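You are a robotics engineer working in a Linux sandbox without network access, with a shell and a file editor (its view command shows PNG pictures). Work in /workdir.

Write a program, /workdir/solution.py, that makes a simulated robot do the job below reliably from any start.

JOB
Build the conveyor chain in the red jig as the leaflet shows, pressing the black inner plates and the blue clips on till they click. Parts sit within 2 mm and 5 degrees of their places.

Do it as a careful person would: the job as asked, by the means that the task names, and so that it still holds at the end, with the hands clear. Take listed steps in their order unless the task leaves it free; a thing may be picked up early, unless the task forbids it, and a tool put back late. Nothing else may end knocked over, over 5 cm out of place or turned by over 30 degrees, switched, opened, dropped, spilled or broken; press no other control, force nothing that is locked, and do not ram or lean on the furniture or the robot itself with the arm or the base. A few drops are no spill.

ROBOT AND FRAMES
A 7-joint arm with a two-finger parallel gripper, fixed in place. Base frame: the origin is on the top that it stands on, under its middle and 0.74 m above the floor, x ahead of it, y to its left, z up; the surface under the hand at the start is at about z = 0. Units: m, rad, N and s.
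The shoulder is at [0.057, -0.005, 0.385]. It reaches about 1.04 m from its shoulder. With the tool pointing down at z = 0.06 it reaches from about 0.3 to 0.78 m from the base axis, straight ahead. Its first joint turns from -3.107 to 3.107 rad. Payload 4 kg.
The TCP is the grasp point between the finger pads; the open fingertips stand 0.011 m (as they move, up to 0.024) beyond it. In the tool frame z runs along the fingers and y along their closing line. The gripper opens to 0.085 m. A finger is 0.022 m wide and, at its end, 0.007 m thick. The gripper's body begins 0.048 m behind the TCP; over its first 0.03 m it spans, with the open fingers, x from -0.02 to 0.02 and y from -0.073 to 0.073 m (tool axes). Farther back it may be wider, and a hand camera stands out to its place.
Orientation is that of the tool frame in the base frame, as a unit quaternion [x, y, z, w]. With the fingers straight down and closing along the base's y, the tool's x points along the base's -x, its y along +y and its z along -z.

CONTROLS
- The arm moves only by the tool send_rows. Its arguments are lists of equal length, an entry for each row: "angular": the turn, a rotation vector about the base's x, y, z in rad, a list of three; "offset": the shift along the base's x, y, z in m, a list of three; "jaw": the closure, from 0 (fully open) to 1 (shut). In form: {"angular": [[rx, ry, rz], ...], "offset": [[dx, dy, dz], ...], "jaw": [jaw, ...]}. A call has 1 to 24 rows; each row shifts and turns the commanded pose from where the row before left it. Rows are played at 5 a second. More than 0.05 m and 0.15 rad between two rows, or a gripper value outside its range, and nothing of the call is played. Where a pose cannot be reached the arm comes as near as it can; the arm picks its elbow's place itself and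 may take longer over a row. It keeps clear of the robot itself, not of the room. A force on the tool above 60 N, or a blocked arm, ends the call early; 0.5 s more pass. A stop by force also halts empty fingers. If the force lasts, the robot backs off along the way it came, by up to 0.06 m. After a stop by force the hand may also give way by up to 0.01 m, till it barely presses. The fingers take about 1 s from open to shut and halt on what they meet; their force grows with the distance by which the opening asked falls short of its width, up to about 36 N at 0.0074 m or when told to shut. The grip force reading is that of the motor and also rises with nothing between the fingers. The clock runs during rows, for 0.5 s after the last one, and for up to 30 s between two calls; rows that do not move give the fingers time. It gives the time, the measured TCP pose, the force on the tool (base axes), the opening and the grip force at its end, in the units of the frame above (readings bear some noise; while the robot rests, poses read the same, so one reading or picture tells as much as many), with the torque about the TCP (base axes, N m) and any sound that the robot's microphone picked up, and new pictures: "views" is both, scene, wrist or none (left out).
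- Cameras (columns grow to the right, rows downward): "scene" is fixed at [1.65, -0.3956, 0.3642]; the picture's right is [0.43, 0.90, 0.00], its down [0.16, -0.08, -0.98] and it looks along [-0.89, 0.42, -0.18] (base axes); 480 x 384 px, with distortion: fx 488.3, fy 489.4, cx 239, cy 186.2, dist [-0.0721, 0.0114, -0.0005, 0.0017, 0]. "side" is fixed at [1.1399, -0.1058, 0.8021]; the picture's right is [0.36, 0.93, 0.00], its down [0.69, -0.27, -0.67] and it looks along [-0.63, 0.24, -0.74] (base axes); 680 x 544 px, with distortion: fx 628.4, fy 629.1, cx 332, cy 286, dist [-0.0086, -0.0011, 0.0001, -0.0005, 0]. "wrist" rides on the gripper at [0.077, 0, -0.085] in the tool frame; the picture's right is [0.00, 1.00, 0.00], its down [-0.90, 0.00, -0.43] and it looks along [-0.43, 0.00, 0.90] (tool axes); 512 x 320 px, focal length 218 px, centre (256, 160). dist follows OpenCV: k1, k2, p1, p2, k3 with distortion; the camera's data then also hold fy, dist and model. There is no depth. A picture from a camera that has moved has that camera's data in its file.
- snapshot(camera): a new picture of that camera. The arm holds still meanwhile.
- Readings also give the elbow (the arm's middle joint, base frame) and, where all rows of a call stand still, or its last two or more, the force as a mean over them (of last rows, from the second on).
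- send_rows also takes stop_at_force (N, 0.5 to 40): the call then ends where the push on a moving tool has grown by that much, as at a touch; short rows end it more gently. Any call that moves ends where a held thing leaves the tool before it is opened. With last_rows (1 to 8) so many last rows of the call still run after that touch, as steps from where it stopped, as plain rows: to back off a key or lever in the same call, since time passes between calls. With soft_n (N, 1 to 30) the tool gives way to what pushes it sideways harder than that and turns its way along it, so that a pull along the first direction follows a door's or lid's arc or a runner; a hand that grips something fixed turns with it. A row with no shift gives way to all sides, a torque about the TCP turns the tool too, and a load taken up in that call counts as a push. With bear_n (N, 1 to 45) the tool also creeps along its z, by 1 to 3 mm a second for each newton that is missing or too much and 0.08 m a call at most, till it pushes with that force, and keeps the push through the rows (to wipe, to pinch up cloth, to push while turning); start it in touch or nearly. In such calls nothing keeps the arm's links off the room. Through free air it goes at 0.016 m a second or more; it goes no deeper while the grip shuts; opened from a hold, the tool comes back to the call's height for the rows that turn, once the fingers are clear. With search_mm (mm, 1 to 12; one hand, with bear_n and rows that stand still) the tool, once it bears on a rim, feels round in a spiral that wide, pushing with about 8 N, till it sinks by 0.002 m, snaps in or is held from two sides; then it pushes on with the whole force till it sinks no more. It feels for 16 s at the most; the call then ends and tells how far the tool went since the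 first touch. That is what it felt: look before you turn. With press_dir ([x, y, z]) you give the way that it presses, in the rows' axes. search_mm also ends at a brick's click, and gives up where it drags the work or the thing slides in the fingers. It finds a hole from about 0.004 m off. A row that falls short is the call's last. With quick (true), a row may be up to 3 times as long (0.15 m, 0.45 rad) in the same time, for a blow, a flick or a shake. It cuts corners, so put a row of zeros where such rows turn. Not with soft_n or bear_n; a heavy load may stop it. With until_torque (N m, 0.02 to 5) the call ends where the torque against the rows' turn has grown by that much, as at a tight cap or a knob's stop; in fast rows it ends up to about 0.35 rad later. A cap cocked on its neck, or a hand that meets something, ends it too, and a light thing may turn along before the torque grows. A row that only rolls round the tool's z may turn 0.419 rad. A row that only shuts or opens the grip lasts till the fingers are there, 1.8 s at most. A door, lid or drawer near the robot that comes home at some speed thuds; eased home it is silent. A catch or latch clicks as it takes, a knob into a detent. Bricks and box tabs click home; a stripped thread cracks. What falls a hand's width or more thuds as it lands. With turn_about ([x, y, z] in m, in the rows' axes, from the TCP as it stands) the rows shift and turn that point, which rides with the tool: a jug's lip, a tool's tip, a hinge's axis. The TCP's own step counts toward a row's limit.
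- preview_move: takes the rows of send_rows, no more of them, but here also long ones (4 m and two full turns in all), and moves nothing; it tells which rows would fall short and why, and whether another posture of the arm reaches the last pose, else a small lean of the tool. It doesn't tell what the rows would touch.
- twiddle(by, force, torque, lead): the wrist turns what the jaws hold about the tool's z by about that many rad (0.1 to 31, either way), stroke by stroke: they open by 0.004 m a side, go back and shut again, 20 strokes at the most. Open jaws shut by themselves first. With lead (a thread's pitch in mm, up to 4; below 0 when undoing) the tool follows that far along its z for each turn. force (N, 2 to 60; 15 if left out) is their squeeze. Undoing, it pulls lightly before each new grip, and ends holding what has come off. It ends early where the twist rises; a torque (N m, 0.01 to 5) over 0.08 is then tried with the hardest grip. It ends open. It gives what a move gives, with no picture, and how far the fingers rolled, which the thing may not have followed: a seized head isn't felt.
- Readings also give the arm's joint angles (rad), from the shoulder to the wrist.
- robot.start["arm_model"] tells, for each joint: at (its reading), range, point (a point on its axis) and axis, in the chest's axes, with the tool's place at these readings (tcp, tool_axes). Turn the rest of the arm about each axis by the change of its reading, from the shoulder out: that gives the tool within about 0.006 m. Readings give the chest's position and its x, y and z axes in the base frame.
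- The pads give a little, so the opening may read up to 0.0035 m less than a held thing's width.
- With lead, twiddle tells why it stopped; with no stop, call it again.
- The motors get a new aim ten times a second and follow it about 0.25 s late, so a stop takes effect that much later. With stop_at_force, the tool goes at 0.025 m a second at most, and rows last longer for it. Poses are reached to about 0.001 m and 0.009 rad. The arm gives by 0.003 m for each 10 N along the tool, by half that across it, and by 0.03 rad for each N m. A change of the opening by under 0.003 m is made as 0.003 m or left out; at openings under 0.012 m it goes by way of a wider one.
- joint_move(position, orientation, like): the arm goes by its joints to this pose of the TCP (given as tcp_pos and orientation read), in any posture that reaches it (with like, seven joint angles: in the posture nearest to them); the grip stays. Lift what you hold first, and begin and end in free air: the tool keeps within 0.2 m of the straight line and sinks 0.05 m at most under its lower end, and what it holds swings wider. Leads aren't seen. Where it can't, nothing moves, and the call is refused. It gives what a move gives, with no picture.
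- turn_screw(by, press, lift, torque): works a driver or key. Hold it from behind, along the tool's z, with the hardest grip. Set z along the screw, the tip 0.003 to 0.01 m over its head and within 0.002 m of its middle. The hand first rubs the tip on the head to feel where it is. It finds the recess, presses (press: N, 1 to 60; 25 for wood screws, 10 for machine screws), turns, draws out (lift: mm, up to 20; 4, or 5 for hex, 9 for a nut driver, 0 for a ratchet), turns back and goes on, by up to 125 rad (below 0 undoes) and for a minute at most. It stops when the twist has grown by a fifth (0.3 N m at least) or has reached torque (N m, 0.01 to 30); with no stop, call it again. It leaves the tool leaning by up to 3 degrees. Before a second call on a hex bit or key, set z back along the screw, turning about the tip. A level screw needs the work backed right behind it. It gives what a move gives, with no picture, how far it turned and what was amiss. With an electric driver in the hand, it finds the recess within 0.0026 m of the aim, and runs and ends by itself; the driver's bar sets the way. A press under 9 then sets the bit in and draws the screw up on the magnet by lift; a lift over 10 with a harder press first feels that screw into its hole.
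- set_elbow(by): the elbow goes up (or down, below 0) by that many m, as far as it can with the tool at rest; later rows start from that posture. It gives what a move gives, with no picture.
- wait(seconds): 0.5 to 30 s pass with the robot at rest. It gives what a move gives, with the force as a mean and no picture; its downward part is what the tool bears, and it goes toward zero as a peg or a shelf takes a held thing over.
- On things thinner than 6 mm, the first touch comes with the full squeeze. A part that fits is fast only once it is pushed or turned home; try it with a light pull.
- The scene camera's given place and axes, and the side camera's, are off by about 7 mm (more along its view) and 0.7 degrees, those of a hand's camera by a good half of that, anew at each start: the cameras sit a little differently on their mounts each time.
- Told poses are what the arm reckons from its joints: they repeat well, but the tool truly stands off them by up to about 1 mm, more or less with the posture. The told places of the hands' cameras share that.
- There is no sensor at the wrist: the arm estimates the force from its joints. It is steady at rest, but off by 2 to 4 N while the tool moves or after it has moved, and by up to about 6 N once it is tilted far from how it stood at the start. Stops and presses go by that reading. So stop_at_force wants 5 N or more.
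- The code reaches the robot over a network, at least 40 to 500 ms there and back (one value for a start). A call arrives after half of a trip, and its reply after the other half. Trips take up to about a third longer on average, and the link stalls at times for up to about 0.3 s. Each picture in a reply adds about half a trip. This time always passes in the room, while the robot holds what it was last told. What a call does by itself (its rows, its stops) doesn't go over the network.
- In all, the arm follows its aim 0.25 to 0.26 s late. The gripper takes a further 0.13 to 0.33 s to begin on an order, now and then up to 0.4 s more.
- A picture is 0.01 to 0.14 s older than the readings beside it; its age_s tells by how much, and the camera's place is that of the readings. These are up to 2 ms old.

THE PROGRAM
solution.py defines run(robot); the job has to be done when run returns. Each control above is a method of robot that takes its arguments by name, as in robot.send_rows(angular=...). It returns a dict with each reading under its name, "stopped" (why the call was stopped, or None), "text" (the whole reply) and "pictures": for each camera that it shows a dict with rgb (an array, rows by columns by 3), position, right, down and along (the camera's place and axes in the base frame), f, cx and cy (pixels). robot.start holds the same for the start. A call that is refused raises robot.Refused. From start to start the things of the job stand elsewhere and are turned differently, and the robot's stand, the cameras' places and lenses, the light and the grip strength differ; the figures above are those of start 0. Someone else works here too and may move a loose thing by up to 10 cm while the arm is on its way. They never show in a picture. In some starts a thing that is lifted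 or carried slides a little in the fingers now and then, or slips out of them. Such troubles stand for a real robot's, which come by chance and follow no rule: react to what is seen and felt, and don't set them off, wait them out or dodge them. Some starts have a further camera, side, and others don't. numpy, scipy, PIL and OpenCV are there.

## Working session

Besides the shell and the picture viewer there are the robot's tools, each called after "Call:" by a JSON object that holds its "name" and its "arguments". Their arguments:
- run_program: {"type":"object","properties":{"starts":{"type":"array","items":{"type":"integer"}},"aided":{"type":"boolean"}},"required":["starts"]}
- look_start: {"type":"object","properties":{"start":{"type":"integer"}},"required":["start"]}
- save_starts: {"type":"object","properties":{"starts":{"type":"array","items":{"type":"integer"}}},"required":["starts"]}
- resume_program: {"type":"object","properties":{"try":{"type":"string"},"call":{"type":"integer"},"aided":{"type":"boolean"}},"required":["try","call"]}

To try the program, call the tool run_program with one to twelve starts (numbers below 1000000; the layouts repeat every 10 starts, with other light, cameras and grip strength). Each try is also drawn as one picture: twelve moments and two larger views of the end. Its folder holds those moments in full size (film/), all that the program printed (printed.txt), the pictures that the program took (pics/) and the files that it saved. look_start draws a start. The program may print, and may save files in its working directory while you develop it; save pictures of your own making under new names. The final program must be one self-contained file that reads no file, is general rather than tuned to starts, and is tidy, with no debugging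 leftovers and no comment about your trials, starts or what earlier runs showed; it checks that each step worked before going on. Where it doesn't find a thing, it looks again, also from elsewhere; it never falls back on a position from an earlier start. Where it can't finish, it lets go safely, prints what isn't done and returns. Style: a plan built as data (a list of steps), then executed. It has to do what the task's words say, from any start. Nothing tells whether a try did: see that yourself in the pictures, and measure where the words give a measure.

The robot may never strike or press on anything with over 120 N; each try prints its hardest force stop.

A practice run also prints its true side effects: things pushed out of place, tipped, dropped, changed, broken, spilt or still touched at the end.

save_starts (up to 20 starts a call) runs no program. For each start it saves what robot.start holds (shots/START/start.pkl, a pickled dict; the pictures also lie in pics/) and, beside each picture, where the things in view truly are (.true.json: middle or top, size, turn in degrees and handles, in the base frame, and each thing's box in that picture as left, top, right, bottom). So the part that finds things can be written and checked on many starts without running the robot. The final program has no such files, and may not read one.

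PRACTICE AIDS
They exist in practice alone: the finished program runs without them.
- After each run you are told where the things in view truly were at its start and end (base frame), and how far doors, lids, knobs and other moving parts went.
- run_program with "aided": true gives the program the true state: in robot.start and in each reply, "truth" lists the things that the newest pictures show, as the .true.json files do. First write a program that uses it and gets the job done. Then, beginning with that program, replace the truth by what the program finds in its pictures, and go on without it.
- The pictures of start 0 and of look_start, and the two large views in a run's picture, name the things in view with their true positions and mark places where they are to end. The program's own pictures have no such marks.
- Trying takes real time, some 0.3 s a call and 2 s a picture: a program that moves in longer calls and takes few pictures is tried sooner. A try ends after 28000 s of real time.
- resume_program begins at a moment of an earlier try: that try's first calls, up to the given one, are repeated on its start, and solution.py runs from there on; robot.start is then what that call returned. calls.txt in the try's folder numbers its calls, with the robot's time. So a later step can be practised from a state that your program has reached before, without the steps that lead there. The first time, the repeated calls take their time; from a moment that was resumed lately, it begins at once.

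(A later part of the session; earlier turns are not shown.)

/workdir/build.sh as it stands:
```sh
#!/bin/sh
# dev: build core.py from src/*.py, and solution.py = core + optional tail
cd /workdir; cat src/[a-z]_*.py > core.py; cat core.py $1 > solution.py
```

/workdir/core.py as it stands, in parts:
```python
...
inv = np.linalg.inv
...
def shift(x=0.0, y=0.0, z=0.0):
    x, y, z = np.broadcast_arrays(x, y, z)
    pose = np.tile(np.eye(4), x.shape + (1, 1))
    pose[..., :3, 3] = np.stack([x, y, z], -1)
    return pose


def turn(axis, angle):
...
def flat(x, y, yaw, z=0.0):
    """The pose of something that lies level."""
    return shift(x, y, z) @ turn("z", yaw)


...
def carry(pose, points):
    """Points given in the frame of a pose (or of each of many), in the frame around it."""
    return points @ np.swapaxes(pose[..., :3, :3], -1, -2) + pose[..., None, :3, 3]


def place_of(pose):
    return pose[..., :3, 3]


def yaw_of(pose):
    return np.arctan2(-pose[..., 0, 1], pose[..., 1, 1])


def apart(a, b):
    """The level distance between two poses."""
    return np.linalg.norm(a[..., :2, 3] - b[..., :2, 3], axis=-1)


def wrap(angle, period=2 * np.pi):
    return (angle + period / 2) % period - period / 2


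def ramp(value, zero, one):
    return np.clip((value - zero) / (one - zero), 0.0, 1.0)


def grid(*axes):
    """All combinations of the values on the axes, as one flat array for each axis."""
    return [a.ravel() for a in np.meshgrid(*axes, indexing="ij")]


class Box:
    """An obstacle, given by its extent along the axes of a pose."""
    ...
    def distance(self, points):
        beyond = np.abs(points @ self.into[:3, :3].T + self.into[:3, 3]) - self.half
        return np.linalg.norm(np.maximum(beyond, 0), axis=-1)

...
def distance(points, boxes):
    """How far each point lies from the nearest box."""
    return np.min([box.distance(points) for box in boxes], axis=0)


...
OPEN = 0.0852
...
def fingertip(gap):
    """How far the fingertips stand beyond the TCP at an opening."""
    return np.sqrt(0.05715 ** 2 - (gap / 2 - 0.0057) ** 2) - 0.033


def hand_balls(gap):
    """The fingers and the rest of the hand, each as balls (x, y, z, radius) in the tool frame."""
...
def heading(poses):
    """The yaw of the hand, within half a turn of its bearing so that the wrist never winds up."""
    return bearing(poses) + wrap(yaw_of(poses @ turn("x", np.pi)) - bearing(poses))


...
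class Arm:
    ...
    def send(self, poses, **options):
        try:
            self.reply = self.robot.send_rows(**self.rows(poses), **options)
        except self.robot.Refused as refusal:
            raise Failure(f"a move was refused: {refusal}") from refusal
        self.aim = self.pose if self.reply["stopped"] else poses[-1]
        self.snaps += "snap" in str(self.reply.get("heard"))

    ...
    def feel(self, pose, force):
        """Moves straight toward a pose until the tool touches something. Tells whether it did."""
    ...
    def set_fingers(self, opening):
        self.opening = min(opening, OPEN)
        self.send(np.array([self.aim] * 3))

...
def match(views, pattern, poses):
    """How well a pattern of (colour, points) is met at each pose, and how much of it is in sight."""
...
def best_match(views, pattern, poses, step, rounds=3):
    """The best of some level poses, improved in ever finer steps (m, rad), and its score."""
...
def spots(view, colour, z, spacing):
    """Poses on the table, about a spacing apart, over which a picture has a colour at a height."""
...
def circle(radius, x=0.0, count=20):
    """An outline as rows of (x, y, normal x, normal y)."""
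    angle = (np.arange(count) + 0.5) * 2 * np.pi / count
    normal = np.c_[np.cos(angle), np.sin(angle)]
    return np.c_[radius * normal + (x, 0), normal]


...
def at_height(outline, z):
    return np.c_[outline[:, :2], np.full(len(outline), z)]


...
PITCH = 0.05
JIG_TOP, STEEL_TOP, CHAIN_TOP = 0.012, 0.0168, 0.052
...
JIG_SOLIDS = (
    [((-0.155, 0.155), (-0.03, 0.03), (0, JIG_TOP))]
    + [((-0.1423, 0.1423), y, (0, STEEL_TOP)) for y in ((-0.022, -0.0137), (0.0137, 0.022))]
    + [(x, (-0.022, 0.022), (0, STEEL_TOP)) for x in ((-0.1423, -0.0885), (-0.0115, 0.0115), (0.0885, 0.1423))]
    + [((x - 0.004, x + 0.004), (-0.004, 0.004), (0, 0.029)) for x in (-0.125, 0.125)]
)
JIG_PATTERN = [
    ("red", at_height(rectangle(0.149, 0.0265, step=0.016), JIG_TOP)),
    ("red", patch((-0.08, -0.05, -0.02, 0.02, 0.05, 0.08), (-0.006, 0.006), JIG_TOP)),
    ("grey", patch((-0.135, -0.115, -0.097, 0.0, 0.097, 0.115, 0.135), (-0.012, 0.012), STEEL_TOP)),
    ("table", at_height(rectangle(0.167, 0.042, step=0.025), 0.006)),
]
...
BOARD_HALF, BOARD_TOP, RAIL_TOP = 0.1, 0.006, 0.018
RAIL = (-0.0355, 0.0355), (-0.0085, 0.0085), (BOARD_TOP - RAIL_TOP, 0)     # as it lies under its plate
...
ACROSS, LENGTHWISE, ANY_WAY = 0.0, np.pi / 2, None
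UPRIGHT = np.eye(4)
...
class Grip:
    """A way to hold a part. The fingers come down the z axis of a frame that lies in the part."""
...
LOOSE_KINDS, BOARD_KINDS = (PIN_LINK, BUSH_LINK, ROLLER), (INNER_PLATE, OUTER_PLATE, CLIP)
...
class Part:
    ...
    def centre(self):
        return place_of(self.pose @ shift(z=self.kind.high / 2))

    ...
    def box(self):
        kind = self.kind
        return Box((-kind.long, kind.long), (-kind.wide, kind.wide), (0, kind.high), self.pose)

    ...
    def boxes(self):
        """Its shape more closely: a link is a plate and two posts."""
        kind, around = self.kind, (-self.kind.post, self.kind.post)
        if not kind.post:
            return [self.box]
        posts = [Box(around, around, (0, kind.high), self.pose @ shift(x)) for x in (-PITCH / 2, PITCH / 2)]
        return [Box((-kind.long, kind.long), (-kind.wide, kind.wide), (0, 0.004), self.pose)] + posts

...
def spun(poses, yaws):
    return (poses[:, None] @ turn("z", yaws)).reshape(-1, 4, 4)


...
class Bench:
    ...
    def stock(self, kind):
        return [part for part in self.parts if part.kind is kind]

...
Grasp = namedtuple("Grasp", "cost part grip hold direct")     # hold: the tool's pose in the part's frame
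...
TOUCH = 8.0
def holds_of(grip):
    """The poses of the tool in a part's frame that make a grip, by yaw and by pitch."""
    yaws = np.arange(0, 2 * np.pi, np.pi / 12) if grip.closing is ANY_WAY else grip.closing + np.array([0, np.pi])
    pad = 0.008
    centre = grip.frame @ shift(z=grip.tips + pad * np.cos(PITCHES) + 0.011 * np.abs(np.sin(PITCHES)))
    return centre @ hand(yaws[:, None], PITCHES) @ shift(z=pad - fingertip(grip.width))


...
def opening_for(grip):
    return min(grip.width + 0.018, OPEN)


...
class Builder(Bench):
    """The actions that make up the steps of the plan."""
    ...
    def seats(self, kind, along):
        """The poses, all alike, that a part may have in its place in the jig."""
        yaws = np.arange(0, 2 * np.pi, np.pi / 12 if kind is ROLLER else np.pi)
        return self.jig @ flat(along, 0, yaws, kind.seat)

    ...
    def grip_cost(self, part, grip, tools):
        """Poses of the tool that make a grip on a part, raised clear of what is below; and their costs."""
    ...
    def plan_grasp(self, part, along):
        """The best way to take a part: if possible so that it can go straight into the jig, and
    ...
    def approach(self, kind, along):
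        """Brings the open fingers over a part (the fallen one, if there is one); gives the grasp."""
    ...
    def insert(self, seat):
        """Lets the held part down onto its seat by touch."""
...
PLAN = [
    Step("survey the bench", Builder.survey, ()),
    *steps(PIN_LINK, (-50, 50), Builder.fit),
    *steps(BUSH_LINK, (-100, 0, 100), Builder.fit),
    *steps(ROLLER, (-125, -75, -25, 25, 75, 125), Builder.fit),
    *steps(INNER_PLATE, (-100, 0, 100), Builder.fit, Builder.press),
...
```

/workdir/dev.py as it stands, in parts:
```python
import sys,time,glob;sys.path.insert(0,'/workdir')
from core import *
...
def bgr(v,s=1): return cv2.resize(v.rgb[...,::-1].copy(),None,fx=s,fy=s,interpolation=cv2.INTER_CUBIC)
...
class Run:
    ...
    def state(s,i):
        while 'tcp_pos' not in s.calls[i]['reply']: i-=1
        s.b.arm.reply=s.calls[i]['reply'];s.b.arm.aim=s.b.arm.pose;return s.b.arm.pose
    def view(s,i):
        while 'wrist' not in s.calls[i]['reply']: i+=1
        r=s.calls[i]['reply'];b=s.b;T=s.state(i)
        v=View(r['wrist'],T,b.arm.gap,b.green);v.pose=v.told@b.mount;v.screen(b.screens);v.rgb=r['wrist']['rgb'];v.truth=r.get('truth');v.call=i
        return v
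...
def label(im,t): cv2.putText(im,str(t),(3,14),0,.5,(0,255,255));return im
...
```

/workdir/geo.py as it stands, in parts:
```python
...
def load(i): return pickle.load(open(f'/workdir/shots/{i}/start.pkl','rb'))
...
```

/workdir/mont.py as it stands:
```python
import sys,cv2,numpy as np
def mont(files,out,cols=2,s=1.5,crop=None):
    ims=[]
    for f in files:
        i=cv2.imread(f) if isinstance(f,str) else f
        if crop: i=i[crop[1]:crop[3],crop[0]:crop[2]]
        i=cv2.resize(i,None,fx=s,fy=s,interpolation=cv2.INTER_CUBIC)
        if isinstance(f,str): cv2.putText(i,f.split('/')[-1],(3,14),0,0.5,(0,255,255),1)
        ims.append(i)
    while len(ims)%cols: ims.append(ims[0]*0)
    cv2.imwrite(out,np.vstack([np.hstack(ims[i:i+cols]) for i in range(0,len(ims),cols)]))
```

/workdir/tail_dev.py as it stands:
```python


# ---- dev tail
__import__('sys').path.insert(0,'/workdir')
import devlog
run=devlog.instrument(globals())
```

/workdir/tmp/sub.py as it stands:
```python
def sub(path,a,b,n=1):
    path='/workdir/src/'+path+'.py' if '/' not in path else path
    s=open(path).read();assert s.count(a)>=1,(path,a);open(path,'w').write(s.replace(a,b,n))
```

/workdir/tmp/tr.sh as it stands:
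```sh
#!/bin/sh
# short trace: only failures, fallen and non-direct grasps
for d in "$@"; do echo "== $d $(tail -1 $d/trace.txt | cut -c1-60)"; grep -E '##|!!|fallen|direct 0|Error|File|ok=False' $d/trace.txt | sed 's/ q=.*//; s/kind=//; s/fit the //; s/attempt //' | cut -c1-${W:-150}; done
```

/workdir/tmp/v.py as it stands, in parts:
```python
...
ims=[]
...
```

```bash
cd /workdir; cp -r src tmp/src_run015
cat > tmp/p7.py <<'E'
import sys;sys.path.insert(0,'/workdir/tmp')
from sub import sub
# finger model
sub('b_arm','''    for side, x in product((-1, 1), (-0.007, 0.0, 0.007)):
        fingers += [(x, side * (half + r), tip - back, r)
                    for back, r in ((0.004, 0.004), (0.012, 0.004), (0.021, 0.005), (0.033, 0.008))]
''','''    for side, edge in product((-1, 1), (-1, 0, 1)):
        fingers += [(edge * (0.011 - r), side * (half + r), tip - back, r)
                    for back, r in ((0.004, 0.004), (0.012, 0.006), (0.021, 0.0075), (0.033, 0.009))]
''')
sub('b_arm','''    first, last = heading(start), heading(end)
''','''    first, last = heading(start), heading(end)
    if abs(wrap(last - first)) < 0.3:
        last = first + wrap(last - first)
''')
# grips
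sub('d_things','''    cost: float = 0.0


@dataclass(eq=False)
class Kind''','''    cost: float = 0.0
    span: float = 0.0   # half of the length of flat faces, which the pads may meet anywhere


@dataclass(eq=False)
class Kind''')
sub('d_things','''             *(Grip(shift(z=0.002) @ turn("x", side * np.pi / 2), ACROSS, 0.004, -0.004, 0.0125, 6.0) for side in (-1, 1))]''',
'''             *(Grip(shift(z=0.002) @ turn("x", angle), ACROSS, 0.004, -0.004, 0.0125, 6.0, 0.009)
               for angle in (-np.pi / 2, np.pi / 2))]''')
sub('d_things','''    overhangs = PITCH / 2 + radius > RAIL[0][1]     # if not, the fingertips have to stay above the rail's ends
    tips, cost = (-0.0045, 8.0) if overhangs else (0.0003, 25.0)
    grips = [Grip(UPRIGHT, ACROSS, 2 * radius, -high, high),
             Grip(UPRIGHT, LENGTHWISE, PITCH + 2 * radius, tips, high, cost)]
''','''    grips = [Grip(UPRIGHT, ACROSS, 2 * radius, -high, high, span=0.009)]
    if PITCH / 2 + radius > RAIL[0][1]:     # its ends overhang the rail
        grips.append(Grip(UPRIGHT, LENGTHWISE, PITCH + 2 * radius, -0.0045, high, 8.0))
''')
sub('d_things','''    if pose[2, 2] > 0.997:
        pose = flat(*place_of(pose)[:2], yaw_of(pose), pose[2, 3])
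''','''    floors = [z + kind.high / 2 for z in (0.0, BOARD_TOP) if abs(z + kind.high / 2 - pose[2, 3]) < 0.0015]
    if pose[2, 2] > (0.985 if floors else 0.997):
        pose = flat(*place_of(pose)[:2], yaw_of(pose), floors[0] if floors else pose[2, 3])
''')
sub('f_builder','''Grasp = namedtuple("Grasp", "cost part grip hold direct")     # hold: the tool's pose in the part's frame
''','''Grasp = namedtuple("Grasp", "cost part grip opening hold direct")     # hold: the tool's pose in the part's frame
''')
sub('f_builder','''def opening_for(grip):
    return min(grip.width + 0.018, OPEN)


''','')
sub('f_builder','''    def grip_cost(self, part, grip, tools):
        """Poses of the tool that make a grip on a part, raised clear of what is below; and their costs."""
        fingers, body = hand_balls(opening_for(grip))
        fingers = np.r_[fingers, hand_balls(grip.width)[0][::4]]
        spine = place_of(part.pose @ grip.frame @ shift(z=np.linspace(0, grip.top, 9)))
        solids = [box for box in self.solids(but=part) if box.distance(part.centre) < 0.35]
        solids += [post for post in part.boxes[1:] if post.distance(spine[0]) > 0.03]
''','''    def grip_cost(self, part, grip, opening, tools):
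        """Poses of the tool that make a grip on a part, raised clear of what is below; and their costs."""
        fingers, body = hand_balls(opening)
        fingers = np.r_[fingers, hand_balls(grip.width)[0][::4]]
        frame = part.pose @ grip.frame
        solids = [box for box in self.solids(but=part) if box.distance(part.centre) < 0.35]
        solids += [post for post in part.boxes[1:] if post.distance(place_of(frame)) > 0.03]
''')
sub('f_builder','''        spine = carry(inv(tools), spine)
        bite = np.where(np.abs(spine[..., 0]) < 0.009, fingertip(grip.width) - spine[..., 2], -1.0).max(-1)
''','''        x, z = grid(np.linspace(-grip.span, grip.span, 7), np.linspace(0, grip.top, 9))
        face = carry(inv(tools) @ frame, np.c_[x, 0 * x, z])
        bite = np.where(np.abs(face[..., 0]) < 0.0095, fingertip(grip.width) - face[..., 2], -1.0).max(-1)
''')
sub('f_builder','''20 * ramp(room, 0.002, 0.0) + 8 * ramp(bite, 0.002, -0.003)
''','''20 * ramp(room, 0.002, 0.0) + 8 * ramp(bite, 0.004, 0.0015)
        cost += 30 * (bite < 0.003) * (np.abs(tools[:, :3, 0] @ frame[:3, 2]) < 0.15)   # blunt tips ride over it
''')
sub('f_builder','''            cost += 10 * (np.abs''','''            cost += 15 * (np.abs''')
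sub('f_builder','''(bite > -0.003), cost''','''(bite > 0.0015), cost''')
sub('f_builder','''        grasps = [Grasp(np.inf, part, None, None, False)]
        for grip in part.kind.grips:
            holds = holds_of(grip)
''','''        grasps = [Grasp(np.inf, part, None, OPEN, None, False)]
        for grip, (slack, risk) in product(part.kind.grips, ((0.018, 0.0), (0.008, 5.0))):
            holds, opening = holds_of(grip), min(grip.width + slack, OPEN)
''')
sub('f_builder','''self.grip_cost(part, grip, part.pose @ holds[yaws, pitches])''','''self.grip_cost(part, grip, opening, part.pose @ holds[yaws, pitches])''')
sub('f_builder','''Grasp(cost[best], part, grip, inv(''','''Grasp(cost[best] + risk, part, grip, opening, inv(''')
sub('f_builder','''self.arm.opening = opening_for(grasp.grip)''','''self.arm.opening = grasp.opening''')
sub('f_builder','''        _, part, self.grip, hold, direct = self.approach(kind, along)
''','''        _, part, self.grip, _, hold, direct = self.approach(kind, along)
''')
sub('f_builder','''        if arm.feel(tool, TOUCH) and arm.pose[2, 3] > tool[2, 3] + 0.003:
''','''        lies_flat = kind in BOARD_KINDS and part.centre[2] < BOARD_TOP + kind.high      # go on to the ground
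        if arm.feel(shift(z=-0.006 * lies_flat) @ tool, TOUCH) and arm.pose[2, 3] > tool[2, 3] + 0.003:
''')
sub('f_builder','''        arm.set_fingers(0.0)
        if abs(arm.gap + 0.0002''','''        arm.set_fingers(self.grip.width - 0.009)
        if abs(arm.gap + 0.0002''')
sub('f_builder','''self.grip.width) > 0.004''','''self.grip.width) > 0.0025''')
sub('f_builder','''        if self.held is None and arm.gap > 0.003 and arm.opening < arm.gap:''','''        if self.held is None and arm.gap > max(arm.opening, 0.0) + 0.002:''')
sub('f_builder','''        for _ in range(10):
            snapped = arm.snaps > 0
            arm.send(np.array([shift(z=-0.0035) @ arm.aim] * 2))
''','''        for _ in range(14):
            snapped = arm.snaps > 0
            arm.send(np.array([shift(z=-0.0035 if arm.push < 42 else -0.0015) @ arm.aim] * 2))
''')
sub('f_builder','''arm.reply["ft_force"][2] > 49''','''arm.push > 50''')
sub('b_arm','''    @property
    def joints(self):''','''    @property
    def push(self):
        """How hard the tool bears down."""
        return self.reply["ft_force"][2]

    @property
    def joints(self):''')
E
python3 tmp/p7.py && ./build.sh && cat > tmp/plans.py <<'E'
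"grasp plans for all parts as surveyed"
import sys;sys.path.insert(0,'/workdir')
from dev import *
for d in sys.argv[1:]:
    R=Run('runs/'+d);b=R.b;R.state(R.pics[10]);b.fixtures=[Box(*e,b.jig) for e in JIG_SOLIDS];out=[];t0=time.time()
    for st in PLAN[1:]:
        if st.action is not Builder.fit: continue
        K,al=st.arguments
        if not b.stock(K): out.append(K.name[:2]+'?');continue
        g=min((b.plan_grasp(p,al) for p in b.stock(K)),key=lambda g:g.cost+8*apart(g.part.pose,b.jig@shift(al)))
        if not np.isfinite(g.cost): out.append(K.name[:2]+':NONE');continue
        out.append('%s:%.0f%s%s%s%s'%(K.name[:2],g.cost,'/g%d'%K.grips.index(g.grip) if K.grips.index(g.grip) else '','t' if g.opening<min(g.grip.width+.01,OPEN) else '','' if g.direct else 'D','@%.1f'%np.arcsin(g.hold[2,0]) if abs(g.hold[2,0])>.25 else ''))
        b.parts.remove(g.part);b.placed.append(Part(K,b.seats(K,al)[0]))
        if K in BOARD_KINDS: b.fixtures.append(Box(*RAIL,g.part.pose))
    print(d[-2:],' '.join(out),'%.0fs'%(time.time()-t0),flush=True)
E
export OMP_NUM_THREADS=1; (python3 tmp/plans.py 012_start1{0,1,2,3,4} > tmp/o1 & python3 tmp/plans.py 012_start1{5,6,7,8,9} > tmp/o2; wait); cat tmp/o1 tmp/o2
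```

```text
10 pi:0 pi:0 bu:0 bu:1@0.3 bu:10/g1D@0.4 ro:0 ro:0 ro:0 ro:0 ro:0 ro:5@0.3 in:1 in:1@-0.3 in:1@-0.3 ou:1@-0.3 ou:3@0.6 cl:1 cl:3@0.5 10s
11 pi:0 pi:1 bu:0 bu:1@-0.3 bu:1@-0.3 ro:0 ro:0 ro:0 ro:0 ro:0 ro:1@-0.3 in:1 in:1 in:0 ou:1@0.3 ou:1@0.4 cl:3@0.3 cl:2@0.5 10s
12 pi:0 pi:9/g2D bu:0 bu:0 bu:9/g1D@0.3 ro:0 ro:0 ro:0 ro:0 ro:0 ro:0 in:1 in:1 in:1@-0.3 ou:0 ou:9/g1@-0.4 cl:0 cl:2 10s
13 pi:0 pi:0 bu:0 bu:0 bu:0 ro:0 ro:0 ro:1 ro:0 ro:0 ro:1@-0.4 in:1 in:2@-0.4 in:7@0.7 ou:0 ou:10/g1@-0.4 cl:1 cl:2 9s
14 pi:0 pi:1@0.4 bu:0 bu:0 bu:0 ro:0 ro:0 ro:0 ro:0 ro:0 ro:0 in:1 in:0 in:1@-0.3 ou:0 ou:3@0.6 cl:0 cl:2 10s
15 pi:0 pi:0 bu:0 bu:0 bu:1 ro:0 ro:0 ro:0 ro:0 ro:0 ro:0 in:1@-0.3 in:1 in:0 ou:0 ou:2@0.5 cl:0 cl:2 10s
16 pi:0 pi:9/g2D bu:0 bu:0 bu:9/g1D@0.3 ro:0 ro:0 ro:0 ro:0 ro:0 ro:0 in:1 in:1 in:0 ou:0 ou:2@-0.4 cl:0 cl:3 10s
17 pi:0 pi:10/g1D@0.5 bu:0 bu:0 bu:0 ro:0 ro:0 ro:0 ro:0 ro:0 ro:0 in:1 in:1 in:1@-0.3 ou:0 ou:2@0.6 cl:0 cl:1 11s
18 pi:0 pi:0 bu:1 bu:0 bu:0 ro:0@-0.3 ro:0@-0.3 ro:0 ro:0 ro:0 ro:7@0.7 in:1 in:5@0.7 in:11/g1@0.4 ou:0 ou:11/g1@-0.5 cl:1 cl:6 10s
19 pi:0 pi:0 bu:0 bu:0 bu:0 ro:0 ro:0 ro:0 ro:0 ro:0 ro:0@0.3 in:1 in:1 in:0 ou:0 ou:1@-0.3 cl:0 cl:1 10s
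```

```bash
cd /workdir; ./build.sh tail_dev.py; cat tmp/real.py; cat tmp/stats.py
```

```text
import sys;sys.path.insert(0,'/workdir')
from dev import *
import subprocess,pickle
for d in sorted(glob.glob('runs/01*')):
    try: tr=open(d+'/trace.txt').read()
    except: continue
    if 'left the tool' not in tr and 'slipped' not in tr: continue
    log=pickle.load(open(d+'/log.pkl','rb'));C=[e for e in log if 'reply' in e]
    for i,e in enumerate(C):
        r=e['reply']
        if r.get('stopped') and 'left' in r['stopped']:
            p=np.array(r['tcp_pos']);o=np.array(e['kw']['offset']);p0=np.array(C[i-1]['reply']['tcp_pos'])
            step=[l for l in tr.split('\n') if l and ' fit the' in l[:18] and int(l.split()[0])<=i][-1]
            print(d[5:],i,step[10:],'from',p0,'at',p,'rows',len(o),'maxstep %.3f'%np.linalg.norm(o,axis=1).max(),'gap',C[i-1]['reply']['finger_gap'],r['finger_gap'],r.get('heard'),'dt %.1f'%(r['t']-C[i-1]['reply']['t']))
            nm=step.split('the ')[1].split(' at')[0].split()[-1]
            for e2 in C[i+1:i+14]:
                T=[t for t in e2['reply'].get('truth') or [] if nm in t['name'] and np.hypot(*(np.array(t['centre'])-p)[:2])<.12]
                if T: print('     ',[(t['name'][:5],(np.array(t['centre'])-p*(1,1,0)).round(3).tolist(),t.get('tilt')) for t in sorted(T,key=lambda t:np.hypot(*(np.array(t['centre'])-p)[:2]))[:2]]);break
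import sys,pickle;sys.path.insert(0,'/workdir')
from dev import *
from collections import defaultdict
S=defaultdict(lambda:defaultdict(list))
for d in sorted(sum((glob.glob(a) for a in sys.argv[1:]),[])):
    k=None;c=-1
    for e in pickle.load(open(d+'/log.pkl','rb')):
        if 'reply' in e: c+=1;continue
        t=e['tag']
        if t=='inhand':
            k=e['kind'];S[k]['hand'].append(e['d']*1000);S[k]['sc'].append(e['score'])
            if e['best'] or (abs(e['d'])>np.array([1.8,1.8,1.2,35,35,50])/1000).any() and k!='roller' or abs(e['d'][:3]).max()>.0018: print(d[5:],c,k,'inhand',(e['d']*1000).round(1),e['best'],round(e['first'],2),round(e['score'],2))
        if t in('touch','touch2','search'): S[k][t].append(e['miss']*1000)
        if t=='placed': S[k]['placed'].append([e['score'],np.hypot(*e['d'][:2])*1000,e['d'][2]*1000,e['ok']])
        if t=='press': S[k]['press'].append([e['force'][2],e['miss'][2]*1000])
np.set_printoptions(precision=1)
for k,s in S.items():
    h=np.array(s['hand']);p=np.array(s['placed'],float)
    print(k,len(h),'hand',h.mean(0),h.std(0),'min %.2f'%min(s['sc']),'touch2',len(s['touch2']),'search',len(s['search']),'placed min %.2f xy max %.1f z %.1f..%.1f'%(p[:,0].min(),p[:,1].max(),p[:,2].min(),p[:,2].max()))
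    if s['press']: print('   press',np.min(s['press'],0),np.max(s['press'],0))
    if s['search']: print('   search z',np.array(s['search'])[:,2])
```

Call:
{"name": "run_program", "arguments": {"starts": [48,43,58,40], "aided": true}}

```text
start 48: the program ran to its end; ended at 830 s after 390 calls; force stops 0; side effects: none; picture: runs/019_start48/film.png
truly, at the start (base frame, m): pin link middle [0.763, 0.265, 0.02], turned 55.0 degrees; outer plate middle [-0.004, 0.234, 0.02], turned -2.0 degrees; pin link middle [0.649, 0.213, 0.02], turned 89.0 degrees; outer plate middle [-0.001, 0.344, 0.02], turned -2.0 degrees; bush link middle [0.4, 0.159, 0.012], turned -32.0 degrees; bush link middle [0.657, 0.357, 0.012], turned -98.0 degrees; bush link middle [0.447, 0.353, 0.012], turned 160.0 degrees; nylon roller middle [0.204, 0.438, 0.008], turned 52.0 degrees; nylon roller middle [0.234, 0.331, 0.008], turned -52.0 degrees; nylon roller middle [0.287, 0.092, 0.008], turned -83.0 degrees; nylon roller middle [0.13, 0.064, 0.008], turned -101.0 degrees; nylon roller middle [0.565, 0.315, 0.008], turned -62.0 degrees; nylon roller middle [0.471, 0.023, 0.008], turned -165.0 degrees; push-on clip middle [-0.003, 0.289, 0.019], turned -2.0 degrees; push-on clip middle [0.001, 0.399, 0.019], turned -2.0 degrees; inner plate middle [0.101, 0.23, 0.02], turned -2.0 degrees
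truly, at the end (base frame, m): pin link middle [0.4, 0.235, 0.032], turned 0.0 degrees; outer plate middle [0.4, 0.235, 0.043], turned 180.0 degrees; pin link middle [0.3, 0.235, 0.032], turned 180.0 degrees; outer plate middle [0.3, 0.235, 0.043], turned 0.0 degrees; bush link middle [0.25, 0.235, 0.028], turned 0.0 degrees; bush link middle [0.45, 0.235, 0.028], turned -180.0 degrees; bush link middle [0.35, 0.235, 0.028], turned 0.0 degrees; nylon roller middle [0.325, 0.235, 0.028], turned -21.0 degrees; nylon roller middle [0.225, 0.235, 0.028], turned -87.0 degrees; nylon roller middle [0.275, 0.235, 0.028], turned -50.0 degrees; nylon roller middle [0.475, 0.235, 0.028], turned 153.0 degrees; nylon roller middle [0.375, 0.236, 0.028], turned -86.0 degrees; nylon roller middle [0.425, 0.235, 0.028], turned -105.0 degrees; push-on clip middle [0.4, 0.235, 0.047], turned 0.0 degrees; push-on clip middle [0.3, 0.235, 0.047], turned 0.0 degrees; inner plate middle [0.45, 0.235, 0.039], turned -180.0 degrees
real time 886 s, calls 462

start 43: the program ran to its end; ended at 836 s after 376 calls; force stops 0; side effects: none; picture: runs/019_start43/film.png
truly, at the start (base frame, m): pin link middle [0.59, 0.324, 0.02], turned -102.0 degrees; outer plate middle [0.025, 0.25, 0.02], turned -13.0 degrees; pin link middle [0.675, 0.146, 0.02], turned -94.0 degrees; outer plate middle [0.05, 0.357, 0.02], turned -13.0 degrees; bush link middle [0.747, 0.046, 0.012], turned -28.0 degrees; bush link middle [0.413, 0.355, 0.012], turned -149.0 degrees; bush link middle [0.751, 0.137, 0.012], turned 144.0 degrees; nylon roller middle [0.324, 0.304, 0.008], turned -5.0 degrees; nylon roller middle [0.434, 0.289, 0.008], turned -68.0 degrees; nylon roller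 middle [0.258, 0.039, 0.008], turned -105.0 degrees; nylon roller middle [0.504, 0.304, 0.008], turned -144.0 degrees; nylon roller middle [0.698, 0.264, 0.008], turned -26.0 degrees; nylon roller middle [0.794, 0.255, 0.008], turned -5.0 degrees; push-on clip middle [0.038, 0.303, 0.019], turned -13.0 degrees; push-on clip middle [0.063, 0.41, 0.019], turned -13.0 degrees; inner plate middle [0.128, 0.225, 0.02], turned -13.0 degrees
truly, at the end (base frame, m): pin link middle [0.35, 0.235, 0.032], turned -180.0 degrees; outer plate middle [0.45, 0.235, 0.043], turned 180.0 degrees; pin link middle [0.45, 0.235, 0.032], turned 0.0 degrees; outer plate middle [0.35, 0.235, 0.043], turned 0.0 degrees; bush link middle [0.5, 0.235, 0.028], turned 0.0 degrees; bush link middle [0.3, 0.235, 0.028], turned 0.0 degrees; bush link middle [0.4, 0.235, 0.028], turned -180.0 degrees; nylon roller middle [0.275, 0.235, 0.028], turned -155.0 degrees; nylon roller middle [0.375, 0.236, 0.028], turned 179.0 degrees; nylon roller middle [0.525, 0.235, 0.028], turned -63.0 degrees; nylon roller middle [0.325, 0.235, 0.028], turned -140.0 degrees; nylon roller middle [0.425, 0.235, 0.028], turned -33.0 degrees; nylon roller middle [0.475, 0.235, 0.028], turned -33.0 degrees; push-on clip middle [0.45, 0.235, 0.047], turned 0.0 degrees; push-on clip middle [0.35, 0.235, 0.047], turned 0.0 degrees; inner plate middle [0.5, 0.235, 0.039], turned 180.0 degrees
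real time 847 s, calls 445

start 58: the program ran to its end; ended at 884 s after 419 calls; force stops 0; side effects: none; picture: runs/019_start58/film.png
truly, at the start (base frame, m): pin link middle [0.763, 0.265, 0.02], turned 55.0 degrees; outer plate middle [-0.004, 0.234, 0.02], turned -2.0 degrees; pin link middle [0.649, 0.213, 0.02], turned 89.0 degrees; outer plate middle [-0.001, 0.344, 0.02], turned -2.0 degrees; bush link middle [0.4, 0.159, 0.012], turned -32.0 degrees; bush link middle [0.657, 0.357, 0.012], turned -98.0 degrees; bush link middle [0.447, 0.353, 0.012], turned 160.0 degrees; nylon roller middle [0.204, 0.438, 0.008], turned 52.0 degrees; nylon roller middle [0.234, 0.331, 0.008], turned -52.0 degrees; nylon roller middle [0.287, 0.092, 0.008], turned -83.0 degrees; nylon roller middle [0.13, 0.064, 0.008], turned -101.0 degrees; nylon roller middle [0.565, 0.315, 0.008], turned -62.0 degrees; nylon roller middle [0.471, 0.023, 0.008], turned -165.0 degrees; push-on clip middle [-0.003, 0.289, 0.019], turned -2.0 degrees; push-on clip middle [0.001, 0.399, 0.019], turned -2.0 degrees; inner plate middle [0.101, 0.23, 0.02], turned -2.0 degrees
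truly, at the end (base frame, m): pin link middle [0.4, 0.235, 0.032], turned 0.0 degrees; outer plate middle [0.4, 0.235, 0.043], turned 180.0 degrees; pin link middle [0.3, 0.235, 0.032], turned -180.0 degrees; outer plate middle [0.3, 0.235, 0.043], turned 0.0 degrees; bush link middle [0.25, 0.235, 0.028], turned 0.0 degrees; bush link middle [0.45, 0.235, 0.028], turned 180.0 degrees; bush link middle [0.35, 0.235, 0.028], turned 0.0 degrees; nylon roller middle [0.326, 0.235, 0.028], turned -29.0 degrees; nylon roller middle [0.225, 0.234, 0.028], turned -84.0 degrees; nylon roller middle [0.275, 0.235, 0.028], turned -44.0 degrees; nylon roller middle [0.475, 0.235, 0.028], turned 154.0 degrees; nylon roller middle [0.375, 0.235, 0.028], turned -88.0 degrees; nylon roller middle [0.425, 0.235, 0.028], turned -94.0 degrees; push-on clip middle [0.4, 0.235, 0.047], turned 0.0 degrees; push-on clip middle [0.3, 0.235, 0.047], turned 0.0 degrees; inner plate middle [0.45, 0.235, 0.039], turned 0.0 degrees
real time 891 s, calls 477

start 40: the program ran to its end; ended at 296 s after 125 calls; force stops 0; side effects: none; picture: runs/019_start40/film.png
truly, at the start (base frame, m): pin link middle [0.414, 0.047, 0.02], turned 176.0 degrees; outer plate middle [0.166, 0.126, 0.02], turned -1.0 degrees; pin link middle [0.715, 0.018, 0.02], turned -107.0 degrees; outer plate middle [0.169, 0.236, 0.02], turned -1.0 degrees; bush link middle [0.747, 0.313, 0.012], turned 0.0 degrees; bush link middle [0.787, 0.109, 0.012], turned 100.0 degrees; bush link middle [0.886, 0.21, 0.012], turned 41.0 degrees; nylon roller middle [0.395, 0.27, 0.008], turned -117.0 degrees; nylon roller middle [0.346, 0.341, 0.008], turned -15.0 degrees; nylon roller middle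 [0.642, 0.228, 0.008], turned -166.0 degrees; nylon roller middle [0.723, 0.249, 0.008], turned -95.0 degrees; nylon roller middle [0.549, 0.299, 0.008], turned 109.0 degrees; nylon roller middle [0.589, 0.372, 0.008], turned -138.0 degrees; push-on clip middle [0.168, 0.181, 0.019], turned -1.0 degrees; push-on clip middle [0.17, 0.291, 0.019], turned -1.0 degrees; inner plate middle [0.272, 0.124, 0.02], turned -1.0 degrees
truly, at the end (base frame, m): pin link middle [0.414, 0.047, 0.02], turned 176.0 degrees; outer plate middle [0.166, 0.126, 0.02], turned -1.0 degrees; pin link middle [0.715, 0.018, 0.02], turned -107.0 degrees; outer plate middle [0.169, 0.236, 0.02], turned -1.0 degrees; bush link middle [0.747, 0.313, 0.012], turned 0.0 degrees; bush link middle [0.787, 0.109, 0.012], turned 100.0 degrees; bush link middle [0.886, 0.21, 0.012], turned 41.0 degrees; nylon roller middle [0.395, 0.27, 0.008], turned -117.0 degrees; nylon roller middle [0.346, 0.341, 0.008], turned -15.0 degrees; nylon roller middle [0.642, 0.228, 0.008], turned -166.0 degrees; nylon roller middle [0.723, 0.249, 0.008], turned -95.0 degrees; nylon roller middle [0.549, 0.299, 0.008], turned 109.0 degrees; nylon roller middle [0.589, 0.372, 0.008], turned -138.0 degrees; push-on clip middle [0.168, 0.181, 0.019], turned -1.0 degrees; push-on clip middle [0.17, 0.291, 0.019], turned -1.0 degrees; inner plate middle [0.272, 0.124, 0.02], turned -1.0 degrees
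Not done: survey the bench; fit the pin link at -50 mm; fit the pin link at +50 
real time 222 s, calls 125
```

```bash
cd /workdir; cat runs/019_start40/trace.txt | cut -c1-150; tmp/tr.sh runs/019_start{48,43,58}; cat tmp/v.py; cat mont.py; cat > tmp/v40.py <<'E'
import sys;sys.path.insert(0,'/workdir')
from dev import *
R=Run(sys.argv[1]);ims=[]
for i in R.pics[:int(sys.argv[2])]:
    v=R.view(i);ims.append(label(bgr(v),i));print(i,v.green,v.rgb.mean((0,1)))
mont(ims,'tmp/m.png',cols=3)
E
python3 tmp/v40.py runs/019_start40 12
```

```text
  0     0 survey the bench
 15    38  !! survey: the jig is not to be seen
 15    38  ## survey the bench, attempt 1: the jig is not to be seen
 30    74  !! survey: the jig is not to be seen
 30    74  ## survey the bench, attempt 2: the jig is not to be seen
 45   110  !! survey: the jig is not to be seen
 45   110  ## survey the bench, attempt 3: the jig is not to be seen
 60   145  !! survey: the jig is not to be seen
 60   145  ## survey the bench, attempt 4: the jig is not to be seen
 75   181  !! survey: the jig is not to be seen
 75   181  ## survey the bench, attempt 5: the jig is not to be seen
 90   218  !! survey: the jig is not to be seen
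 90   218  ## survey the bench, attempt 6: the jig is not to be seen
105   253  !! survey: the jig is not to be seen
105   253  ## survey the bench, attempt 7: the jig is not to be seen
120   289  !! survey: the jig is not to be seen
120   289  ## survey the bench, attempt 8: the jig is not to be seen
120   289  ## Not done: survey the bench; fit the pin link at -50 mm; fit the pin link at +50 mm; fit the bush link at -100 mm; fit the bush link at +
== runs/019_start48 387   824    press force=[-5.5, -4.1, 29.1] miss=[-0.1, 0.0,
== runs/019_start43 373   830    press force=[-7.9, -3.7, 24.9] miss=[-0.3, 0.3,
294   670  ## outer plate at +50 mm, 1: stopped in row 4: the held thing left the tool; the commanded pose is now the measured one
304   692    fallen outer plate place=[81.4, 66.3, 0.0] score=0.70 at=[50.4, 75.3, 2.3] tilt=0.00
== runs/019_start58 400   878    press force=[-5.4, -3.4, 32.2] miss=[-0.4, 0.1,
275   638  !! approach: the arm fell short of its aim
275   638  ## inner plate at +100 mm, 1: the arm fell short of its aim
import sys;sys.path.insert(0,'/workdir')
from dev import *
ims=[]
for a in sys.argv[1:]:
    d,c=a.split(':');R=Run('runs/'+d);c=int(c);v=R.view(c);n=[n for n in R.notes if n['call']==c and n['tag']=='inhand'][0];k=KIND[n['kind']]
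    s=4;im=bgr(v,s);dots(v,im,n['pose'],k.edges,(0,255,0),s,1)
    T=[t for t in v.truth if NAME.get(t['name']) is k and np.linalg.norm(t['centre']-Part(k,n['pose']).centre)<.03]
    if T: dots(v,im,true_pose(T[0]),k.edges,(0,0,255),s,1)
    p=(v.pixels(carry(inv(v.pose),Part(k,n['pose']).centre[None]))[0]*s).astype(int);x,y=max(p[0]-250,0),max(p[1]-200,0)
    ims.append(label(im[y:y+400,x:x+500].copy(),a))
    print(a,[(m['tag'],(m['miss']*1000).round(1)) for m in R.notes if c<m['call']<c+7 and m['tag'] in('touch','touch2','search')],'age',R.calls[c]['reply']['wrist'].get('age_s'))
while len(ims)%2: ims.append(ims[0]*0)
cv2.imwrite('tmp/a.png',np.vstack([np.hstack(ims[i:i+2]) for i in range(0,len(ims),2)]))
import sys,cv2,numpy as np
def mont(files,out,cols=2,s=1.5,crop=None):
    ims=[]
    for f in files:
        i=cv2.imread(f) if isinstance(f,str) else f
        if crop: i=i[crop[1]:crop[3],crop[0]:crop[2]]
        i=cv2.resize(i,None,fx=s,fy=s,interpolation=cv2.INTER_CUBIC)
        if isinstance(f,str): cv2.putText(i,f.split('/')[-1],(3,14),0,0.5,(0,255,255),1)
        ims.append(i)
    while len(ims)%cols: ims.append(ims[0]*0)
    cv2.imwrite(out,np.vstack([np.hstack(ims[i:i+cols]) for i in range(0,len(ims),cols)]))
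4 [ 4.821 -0.288 -0.111] [101.196 122.245 111.111]
6 [ 4.639 -0.299 -0.117] [102.717 117.984 108.534]
8 [ 4.957 -0.277 -0.105] [119.802 139.541 128.496]
10 [ 4.829 -0.289 -0.11 ] [ 99.899 118.965 107.369]
12 [ 4.732 -0.298 -0.116] [101.722 118.834 109.462]
15 [ 4.81  -0.288 -0.112] [110.528 126.316 116.582]
19 [ 4.87  -0.287 -0.111] [106.54  128.446 116.844]
21 [ 4.678 -0.298 -0.117] [106.834 122.661 112.855]
23 [ 5.011 -0.276 -0.105] [127.222 147.846 136.304]
25 [ 4.724 -0.291 -0.11 ] [ 89.075 106.451  95.966]
27 [ 4.64  -0.299 -0.116] [ 92.393 108.481  99.599]
30 [ 4.929 -0.286 -0.112] [125.8   143.247 132.582]
```

```bash
cd /workdir; cat > tmp/v40.py <<'E'
import sys;sys.path.insert(0,'/workdir')
from dev import *
R=Run(sys.argv[1]);ims=[]
for i in R.pics[:int(sys.argv[2])]:
    v=R.view(i);ims.append(label(bgr(v),i))
    c=v.colours;ims.append(np.uint8(np.dstack([c['grey'],c['table'],c['red']])*255))
    poses = spots(v, "grey", STEEL_TOP, 0.008)
    poses = poses[match([v], [("red", at_height(circle(0.027), JIG_TOP))], poses)[0] > 0.15]
    pose, score = best_match([v], JIG_PATTERN, spun(poses, np.arange(0, np.pi, 0.06)), (0.008, 0.06))
    J=flat(.5003,.1839,0)[None]
    print(i,len(poses),score,[(p[0],match([v],[p],J)[0].round(2)) for p in JIG_PATTERN])
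mont(ims,'tmp/m.png',cols=2,s=1)
E
python3 tmp/v40.py runs/019_start40 3
```

```text
4 93 0.1391841 [('red', array([0.09], dtype=float32)), ('red', array([0.52], dtype=float32)), ('grey', array([0.89], dtype=float32)), ('table', array([0.95], dtype=float32))]
6 42 0.047141433 [('red', array([0.16], dtype=float32)), ('red', array([0.71], dtype=float32)), ('grey', array([0.96], dtype=float32)), ('table', array([0.95], dtype=float32))]
8 71 0.104339406 [('red', array([0.02], dtype=float32)), ('red', array([0.41], dtype=float32)), ('grey', array([0.98], dtype=float32)), ('table', array([0.95], dtype=float32))]
```

View /workdir/tmp/m.png

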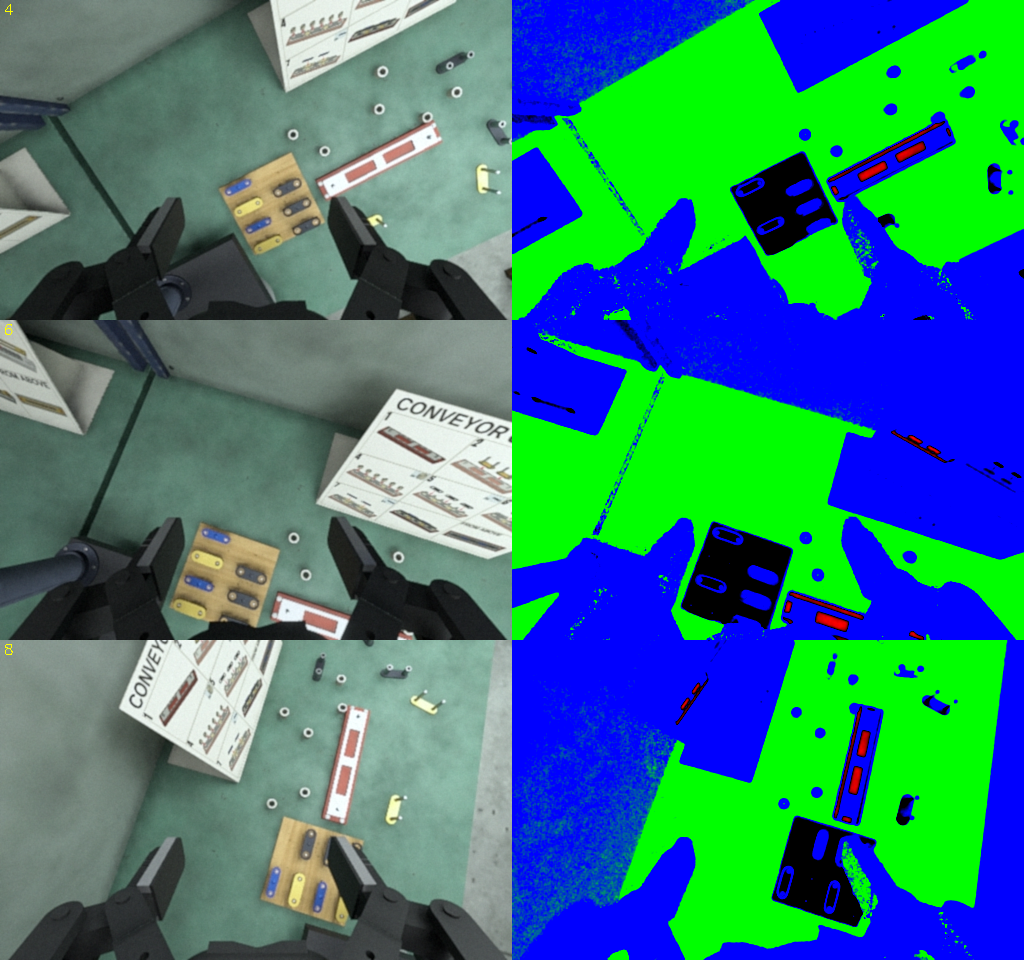

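Call:
{"name": "save_starts", "arguments": {"starts": [200,201,202,203,204,205,206,207,208,209,210,211,212,213,214,215,216,217,218,219]}}

```text
shots/200: start.pkl, pics/000_scene.true.json, pics/000_wrist.true.json, pics/000_side.true.json
shots/201: start.pkl, pics/000_scene.true.json, pics/000_wrist.true.json, pics/000_side.true.json
shots/202: start.pkl, pics/000_scene.true.json, pics/000_wrist.true.json, pics/000_side.true.json
shots/203: start.pkl, pics/000_scene.true.json, pics/000_wrist.true.json, pics/000_side.true.json
shots/204: start.pkl, pics/000_scene.true.json, pics/000_wrist.true.json, pics/000_side.true.json
shots/205: start.pkl, pics/000_scene.true.json, pics/000_wrist.true.json, pics/000_side.true.json
shots/206: start.pkl, pics/000_scene.true.json, pics/000_wrist.true.json, pics/000_side.true.json
shots/207: start.pkl, pics/000_scene.true.json, pics/000_wrist.true.json, pics/000_side.true.json
shots/208: start.pkl, pics/000_scene.true.json, pics/000_wrist.true.json, pics/000_side.true.json
shots/209: start.pkl, pics/000_scene.true.json, pics/000_wrist.true.json, pics/000_side.true.json
shots/210: start.pkl, pics/000_scene.true.json, pics/000_wrist.true.json, pics/000_side.true.json
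shots/211: start.pkl, pics/000_scene.true.json, pics/000_wrist.true.json, pics/000_side.true.json
shots/212: start.pkl, pics/000_scene.true.json, pics/000_wrist.true.json, pics/000_side.true.json
shots/213: start.pkl, pics/000_scene.true.json, pics/000_wrist.true.json, pics/000_side.true.json
shots/214: start.pkl, pics/000_scene.true.json, pics/000_wrist.true.json, pics/000_side.true.json
shots/215: start.pkl, pics/000_scene.true.json, pics/000_wrist.true.json, pics/000_side.true.json
shots/216: start.pkl, pics/000_scene.true.json, pics/000_wrist.true.json, pics/000_side.true.json
shots/217: start.pkl, pics/000_scene.true.json, pics/000_wrist.true.json, pics/000_side.true.json
shots/218: start.pkl, pics/000_scene.true.json, pics/000_wrist.true.json, pics/000_side.true.json
shots/219: start.pkl, pics/000_scene.true.json, pics/000_wrist.true.json, pics/000_side.true.json
```

```bash
cd /workdir; ls shots/0 shots/0/pics; cat shots/0/pics/000_wrist.json; python3 -c "
import json;d=json.load(open('shots/0/pics/000_wrist.true.json'));print(d if len(str(d))<900 else str(d)[:900])"
```

```text
shots/0:
pics
start.pkl

shots/0/pics:
000_scene.json
000_scene.png
000_scene.true.json
000_side.json
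000_side.png
000_side.true.json
000_wrist.json
000_wrist.png
000_wrist.true.json
{"position": [0.4667, 0.0066, 0.3823], "right": [0.0008, 1.0, 0.0016], "down": [0.9021, -0.0014, 0.4315], "along": [0.4315, 0.0012, -0.9021], "f": 217.8, "cx": 256.0, "cy": 160.0, "age_s": 0.045}{'time_s': 0.0, 'things': [{'name': 'pin link', 'centre': [0.414, 0.047, 0.02], 'size': [0.075, 0.025, 0.04], 'yaw': 176.0, 'tilt': 0, 'foot_top_z': [0.0, 0.04], 'box': [272, 0, 293, 44]}, {'name': 'outer plate', 'centre': [0.166, 0.126, 0.02], 'size': [0.075, 0.025, 0.004], 'yaw': -1.0, 'tilt': 0, 'foot_top_z': [0.018, 0.022]}, {'name': 'pin link', 'centre': [0.715, 0.018, 0.02], 'size': [0.075, 0.025, 0.04], 'yaw': -107.0, 'tilt': 0, 'foot_top_z': [0.0, 0.04], 'box': [243, 180, 278, 204]}, {'name': 'outer plate', 'centre': [0.169, 0.236, 0.02], 'size': [0.075, 0.025, 0.004], 'yaw': -1.0, 'tilt': 0, 'foot_top_z': [0.018, 0.022]}, {'name': 'bush link', 'centre': [0.747, 0.313, 0.012], 'size': [0.075, 0.025, 0.024], 'yaw': 0.0, 'tilt': 0, 'foot_top_z': [0.0, 0.024], 'box': [390, 185, 414, 219]}, {'name': 'bush link', 'centre': [0.787, 0.109, 0.012], 'size': [0.075, 0.025, 0.024], 'yaw': 1
```

Call:
{"name": "save_starts", "arguments": {"starts": [220,221,222,223,224,225,226,227,228,229,230,231,232,233,234,235,236,237,238,239]}}

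```text
shots/220: start.pkl, pics/000_scene.true.json, pics/000_wrist.true.json, pics/000_side.true.json
shots/221: start.pkl, pics/000_scene.true.json, pics/000_wrist.true.json, pics/000_side.true.json
shots/222: start.pkl, pics/000_scene.true.json, pics/000_wrist.true.json, pics/000_side.true.json
shots/223: start.pkl, pics/000_scene.true.json, pics/000_wrist.true.json, pics/000_side.true.json
shots/224: start.pkl, pics/000_scene.true.json, pics/000_wrist.true.json, pics/000_side.true.json
shots/225: start.pkl, pics/000_scene.true.json, pics/000_wrist.true.json, pics/000_side.true.json
shots/226: start.pkl, pics/000_scene.true.json, pics/000_wrist.true.json, pics/000_side.true.json
shots/227: start.pkl, pics/000_scene.true.json, pics/000_wrist.true.json, pics/000_side.true.json
shots/228: start.pkl, pics/000_scene.true.json, pics/000_wrist.true.json, pics/000_side.true.json
shots/229: start.pkl, pics/000_scene.true.json, pics/000_wrist.true.json, pics/000_side.true.json
shots/230: start.pkl, pics/000_scene.true.json, pics/000_wrist.true.json, pics/000_side.true.json
shots/231: start.pkl, pics/000_scene.true.json, pics/000_wrist.true.json, pics/000_side.true.json
shots/232: start.pkl, pics/000_scene.true.json, pics/000_wrist.true.json, pics/000_side.true.json
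shots/233: start.pkl, pics/000_scene.true.json, pics/000_wrist.true.json, pics/000_side.true.json
shots/234: start.pkl, pics/000_scene.true.json, pics/000_wrist.true.json, pics/000_side.true.json
shots/235: start.pkl, pics/000_scene.true.json, pics/000_wrist.true.json, pics/000_side.true.json
shots/236: start.pkl, pics/000_scene.true.json, pics/000_wrist.true.json, pics/000_side.true.json
shots/237: start.pkl, pics/000_scene.true.json, pics/000_wrist.true.json, pics/000_side.true.json
shots/238: start.pkl, pics/000_scene.true.json, pics/000_wrist.true.json, pics/000_side.true.json
shots/239: start.pkl, pics/000_scene.true.json, pics/000_wrist.true.json, pics/000_side.true.json
```

Call:
{"name": "save_starts", "arguments": {"starts": [240,241,242,243,244,245,246,247,248,249,250,251,252,253,254,255,256,257,258,259]}}

```text
shots/240: start.pkl, pics/000_scene.true.json, pics/000_wrist.true.json, pics/000_side.true.json
shots/241: start.pkl, pics/000_scene.true.json, pics/000_wrist.true.json, pics/000_side.true.json
shots/242: start.pkl, pics/000_scene.true.json, pics/000_wrist.true.json, pics/000_side.true.json
shots/243: start.pkl, pics/000_scene.true.json, pics/000_wrist.true.json, pics/000_side.true.json
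shots/244: start.pkl, pics/000_scene.true.json, pics/000_wrist.true.json, pics/000_side.true.json
shots/245: start.pkl, pics/000_scene.true.json, pics/000_wrist.true.json, pics/000_side.true.json
shots/246: start.pkl, pics/000_scene.true.json, pics/000_wrist.true.json, pics/000_side.true.json
shots/247: start.pkl, pics/000_scene.true.json, pics/000_wrist.true.json, pics/000_side.true.json
shots/248: start.pkl, pics/000_scene.true.json, pics/000_wrist.true.json, pics/000_side.true.json
shots/249: start.pkl, pics/000_scene.true.json, pics/000_wrist.true.json, pics/000_side.true.json
shots/250: start.pkl, pics/000_scene.true.json, pics/000_wrist.true.json, pics/000_side.true.json
shots/251: start.pkl, pics/000_scene.true.json, pics/000_wrist.true.json, pics/000_side.true.json
shots/252: start.pkl, pics/000_scene.true.json, pics/000_wrist.true.json, pics/000_side.true.json
shots/253: start.pkl, pics/000_scene.true.json, pics/000_wrist.true.json, pics/000_side.true.json
shots/254: start.pkl, pics/000_scene.true.json, pics/000_wrist.true.json, pics/000_side.true.json
shots/255: start.pkl, pics/000_scene.true.json, pics/000_wrist.true.json, pics/000_side.true.json
shots/256: start.pkl, pics/000_scene.true.json, pics/000_wrist.true.json, pics/000_side.true.json
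shots/257: start.pkl, pics/000_scene.true.json, pics/000_wrist.true.json, pics/000_side.true.json
shots/258: start.pkl, pics/000_scene.true.json, pics/000_wrist.true.json, pics/000_side.true.json
shots/259: start.pkl, pics/000_scene.true.json, pics/000_wrist.true.json, pics/000_side.true.json
```

```bash
cd /workdir; python3 - <<'E'
from mont import mont
import cv2
ims=[]
for l in (0,1,2,3,4,5,6,7,8,9):
  for k in range(6):
    i=cv2.imread('shots/%d/pics/000_wrist.png'%(200+10*k+l));i=cv2.resize(i,None,fx=.5,fy=.5,interpolation=cv2.INTER_AREA);cv2.putText(i,str(200+10*k+l),(3,14),0,.5,(0,255,255));ims.append(i)
mont(ims,'tmp/m.png',cols=6,s=1)
E
```

```text
(no output)
```

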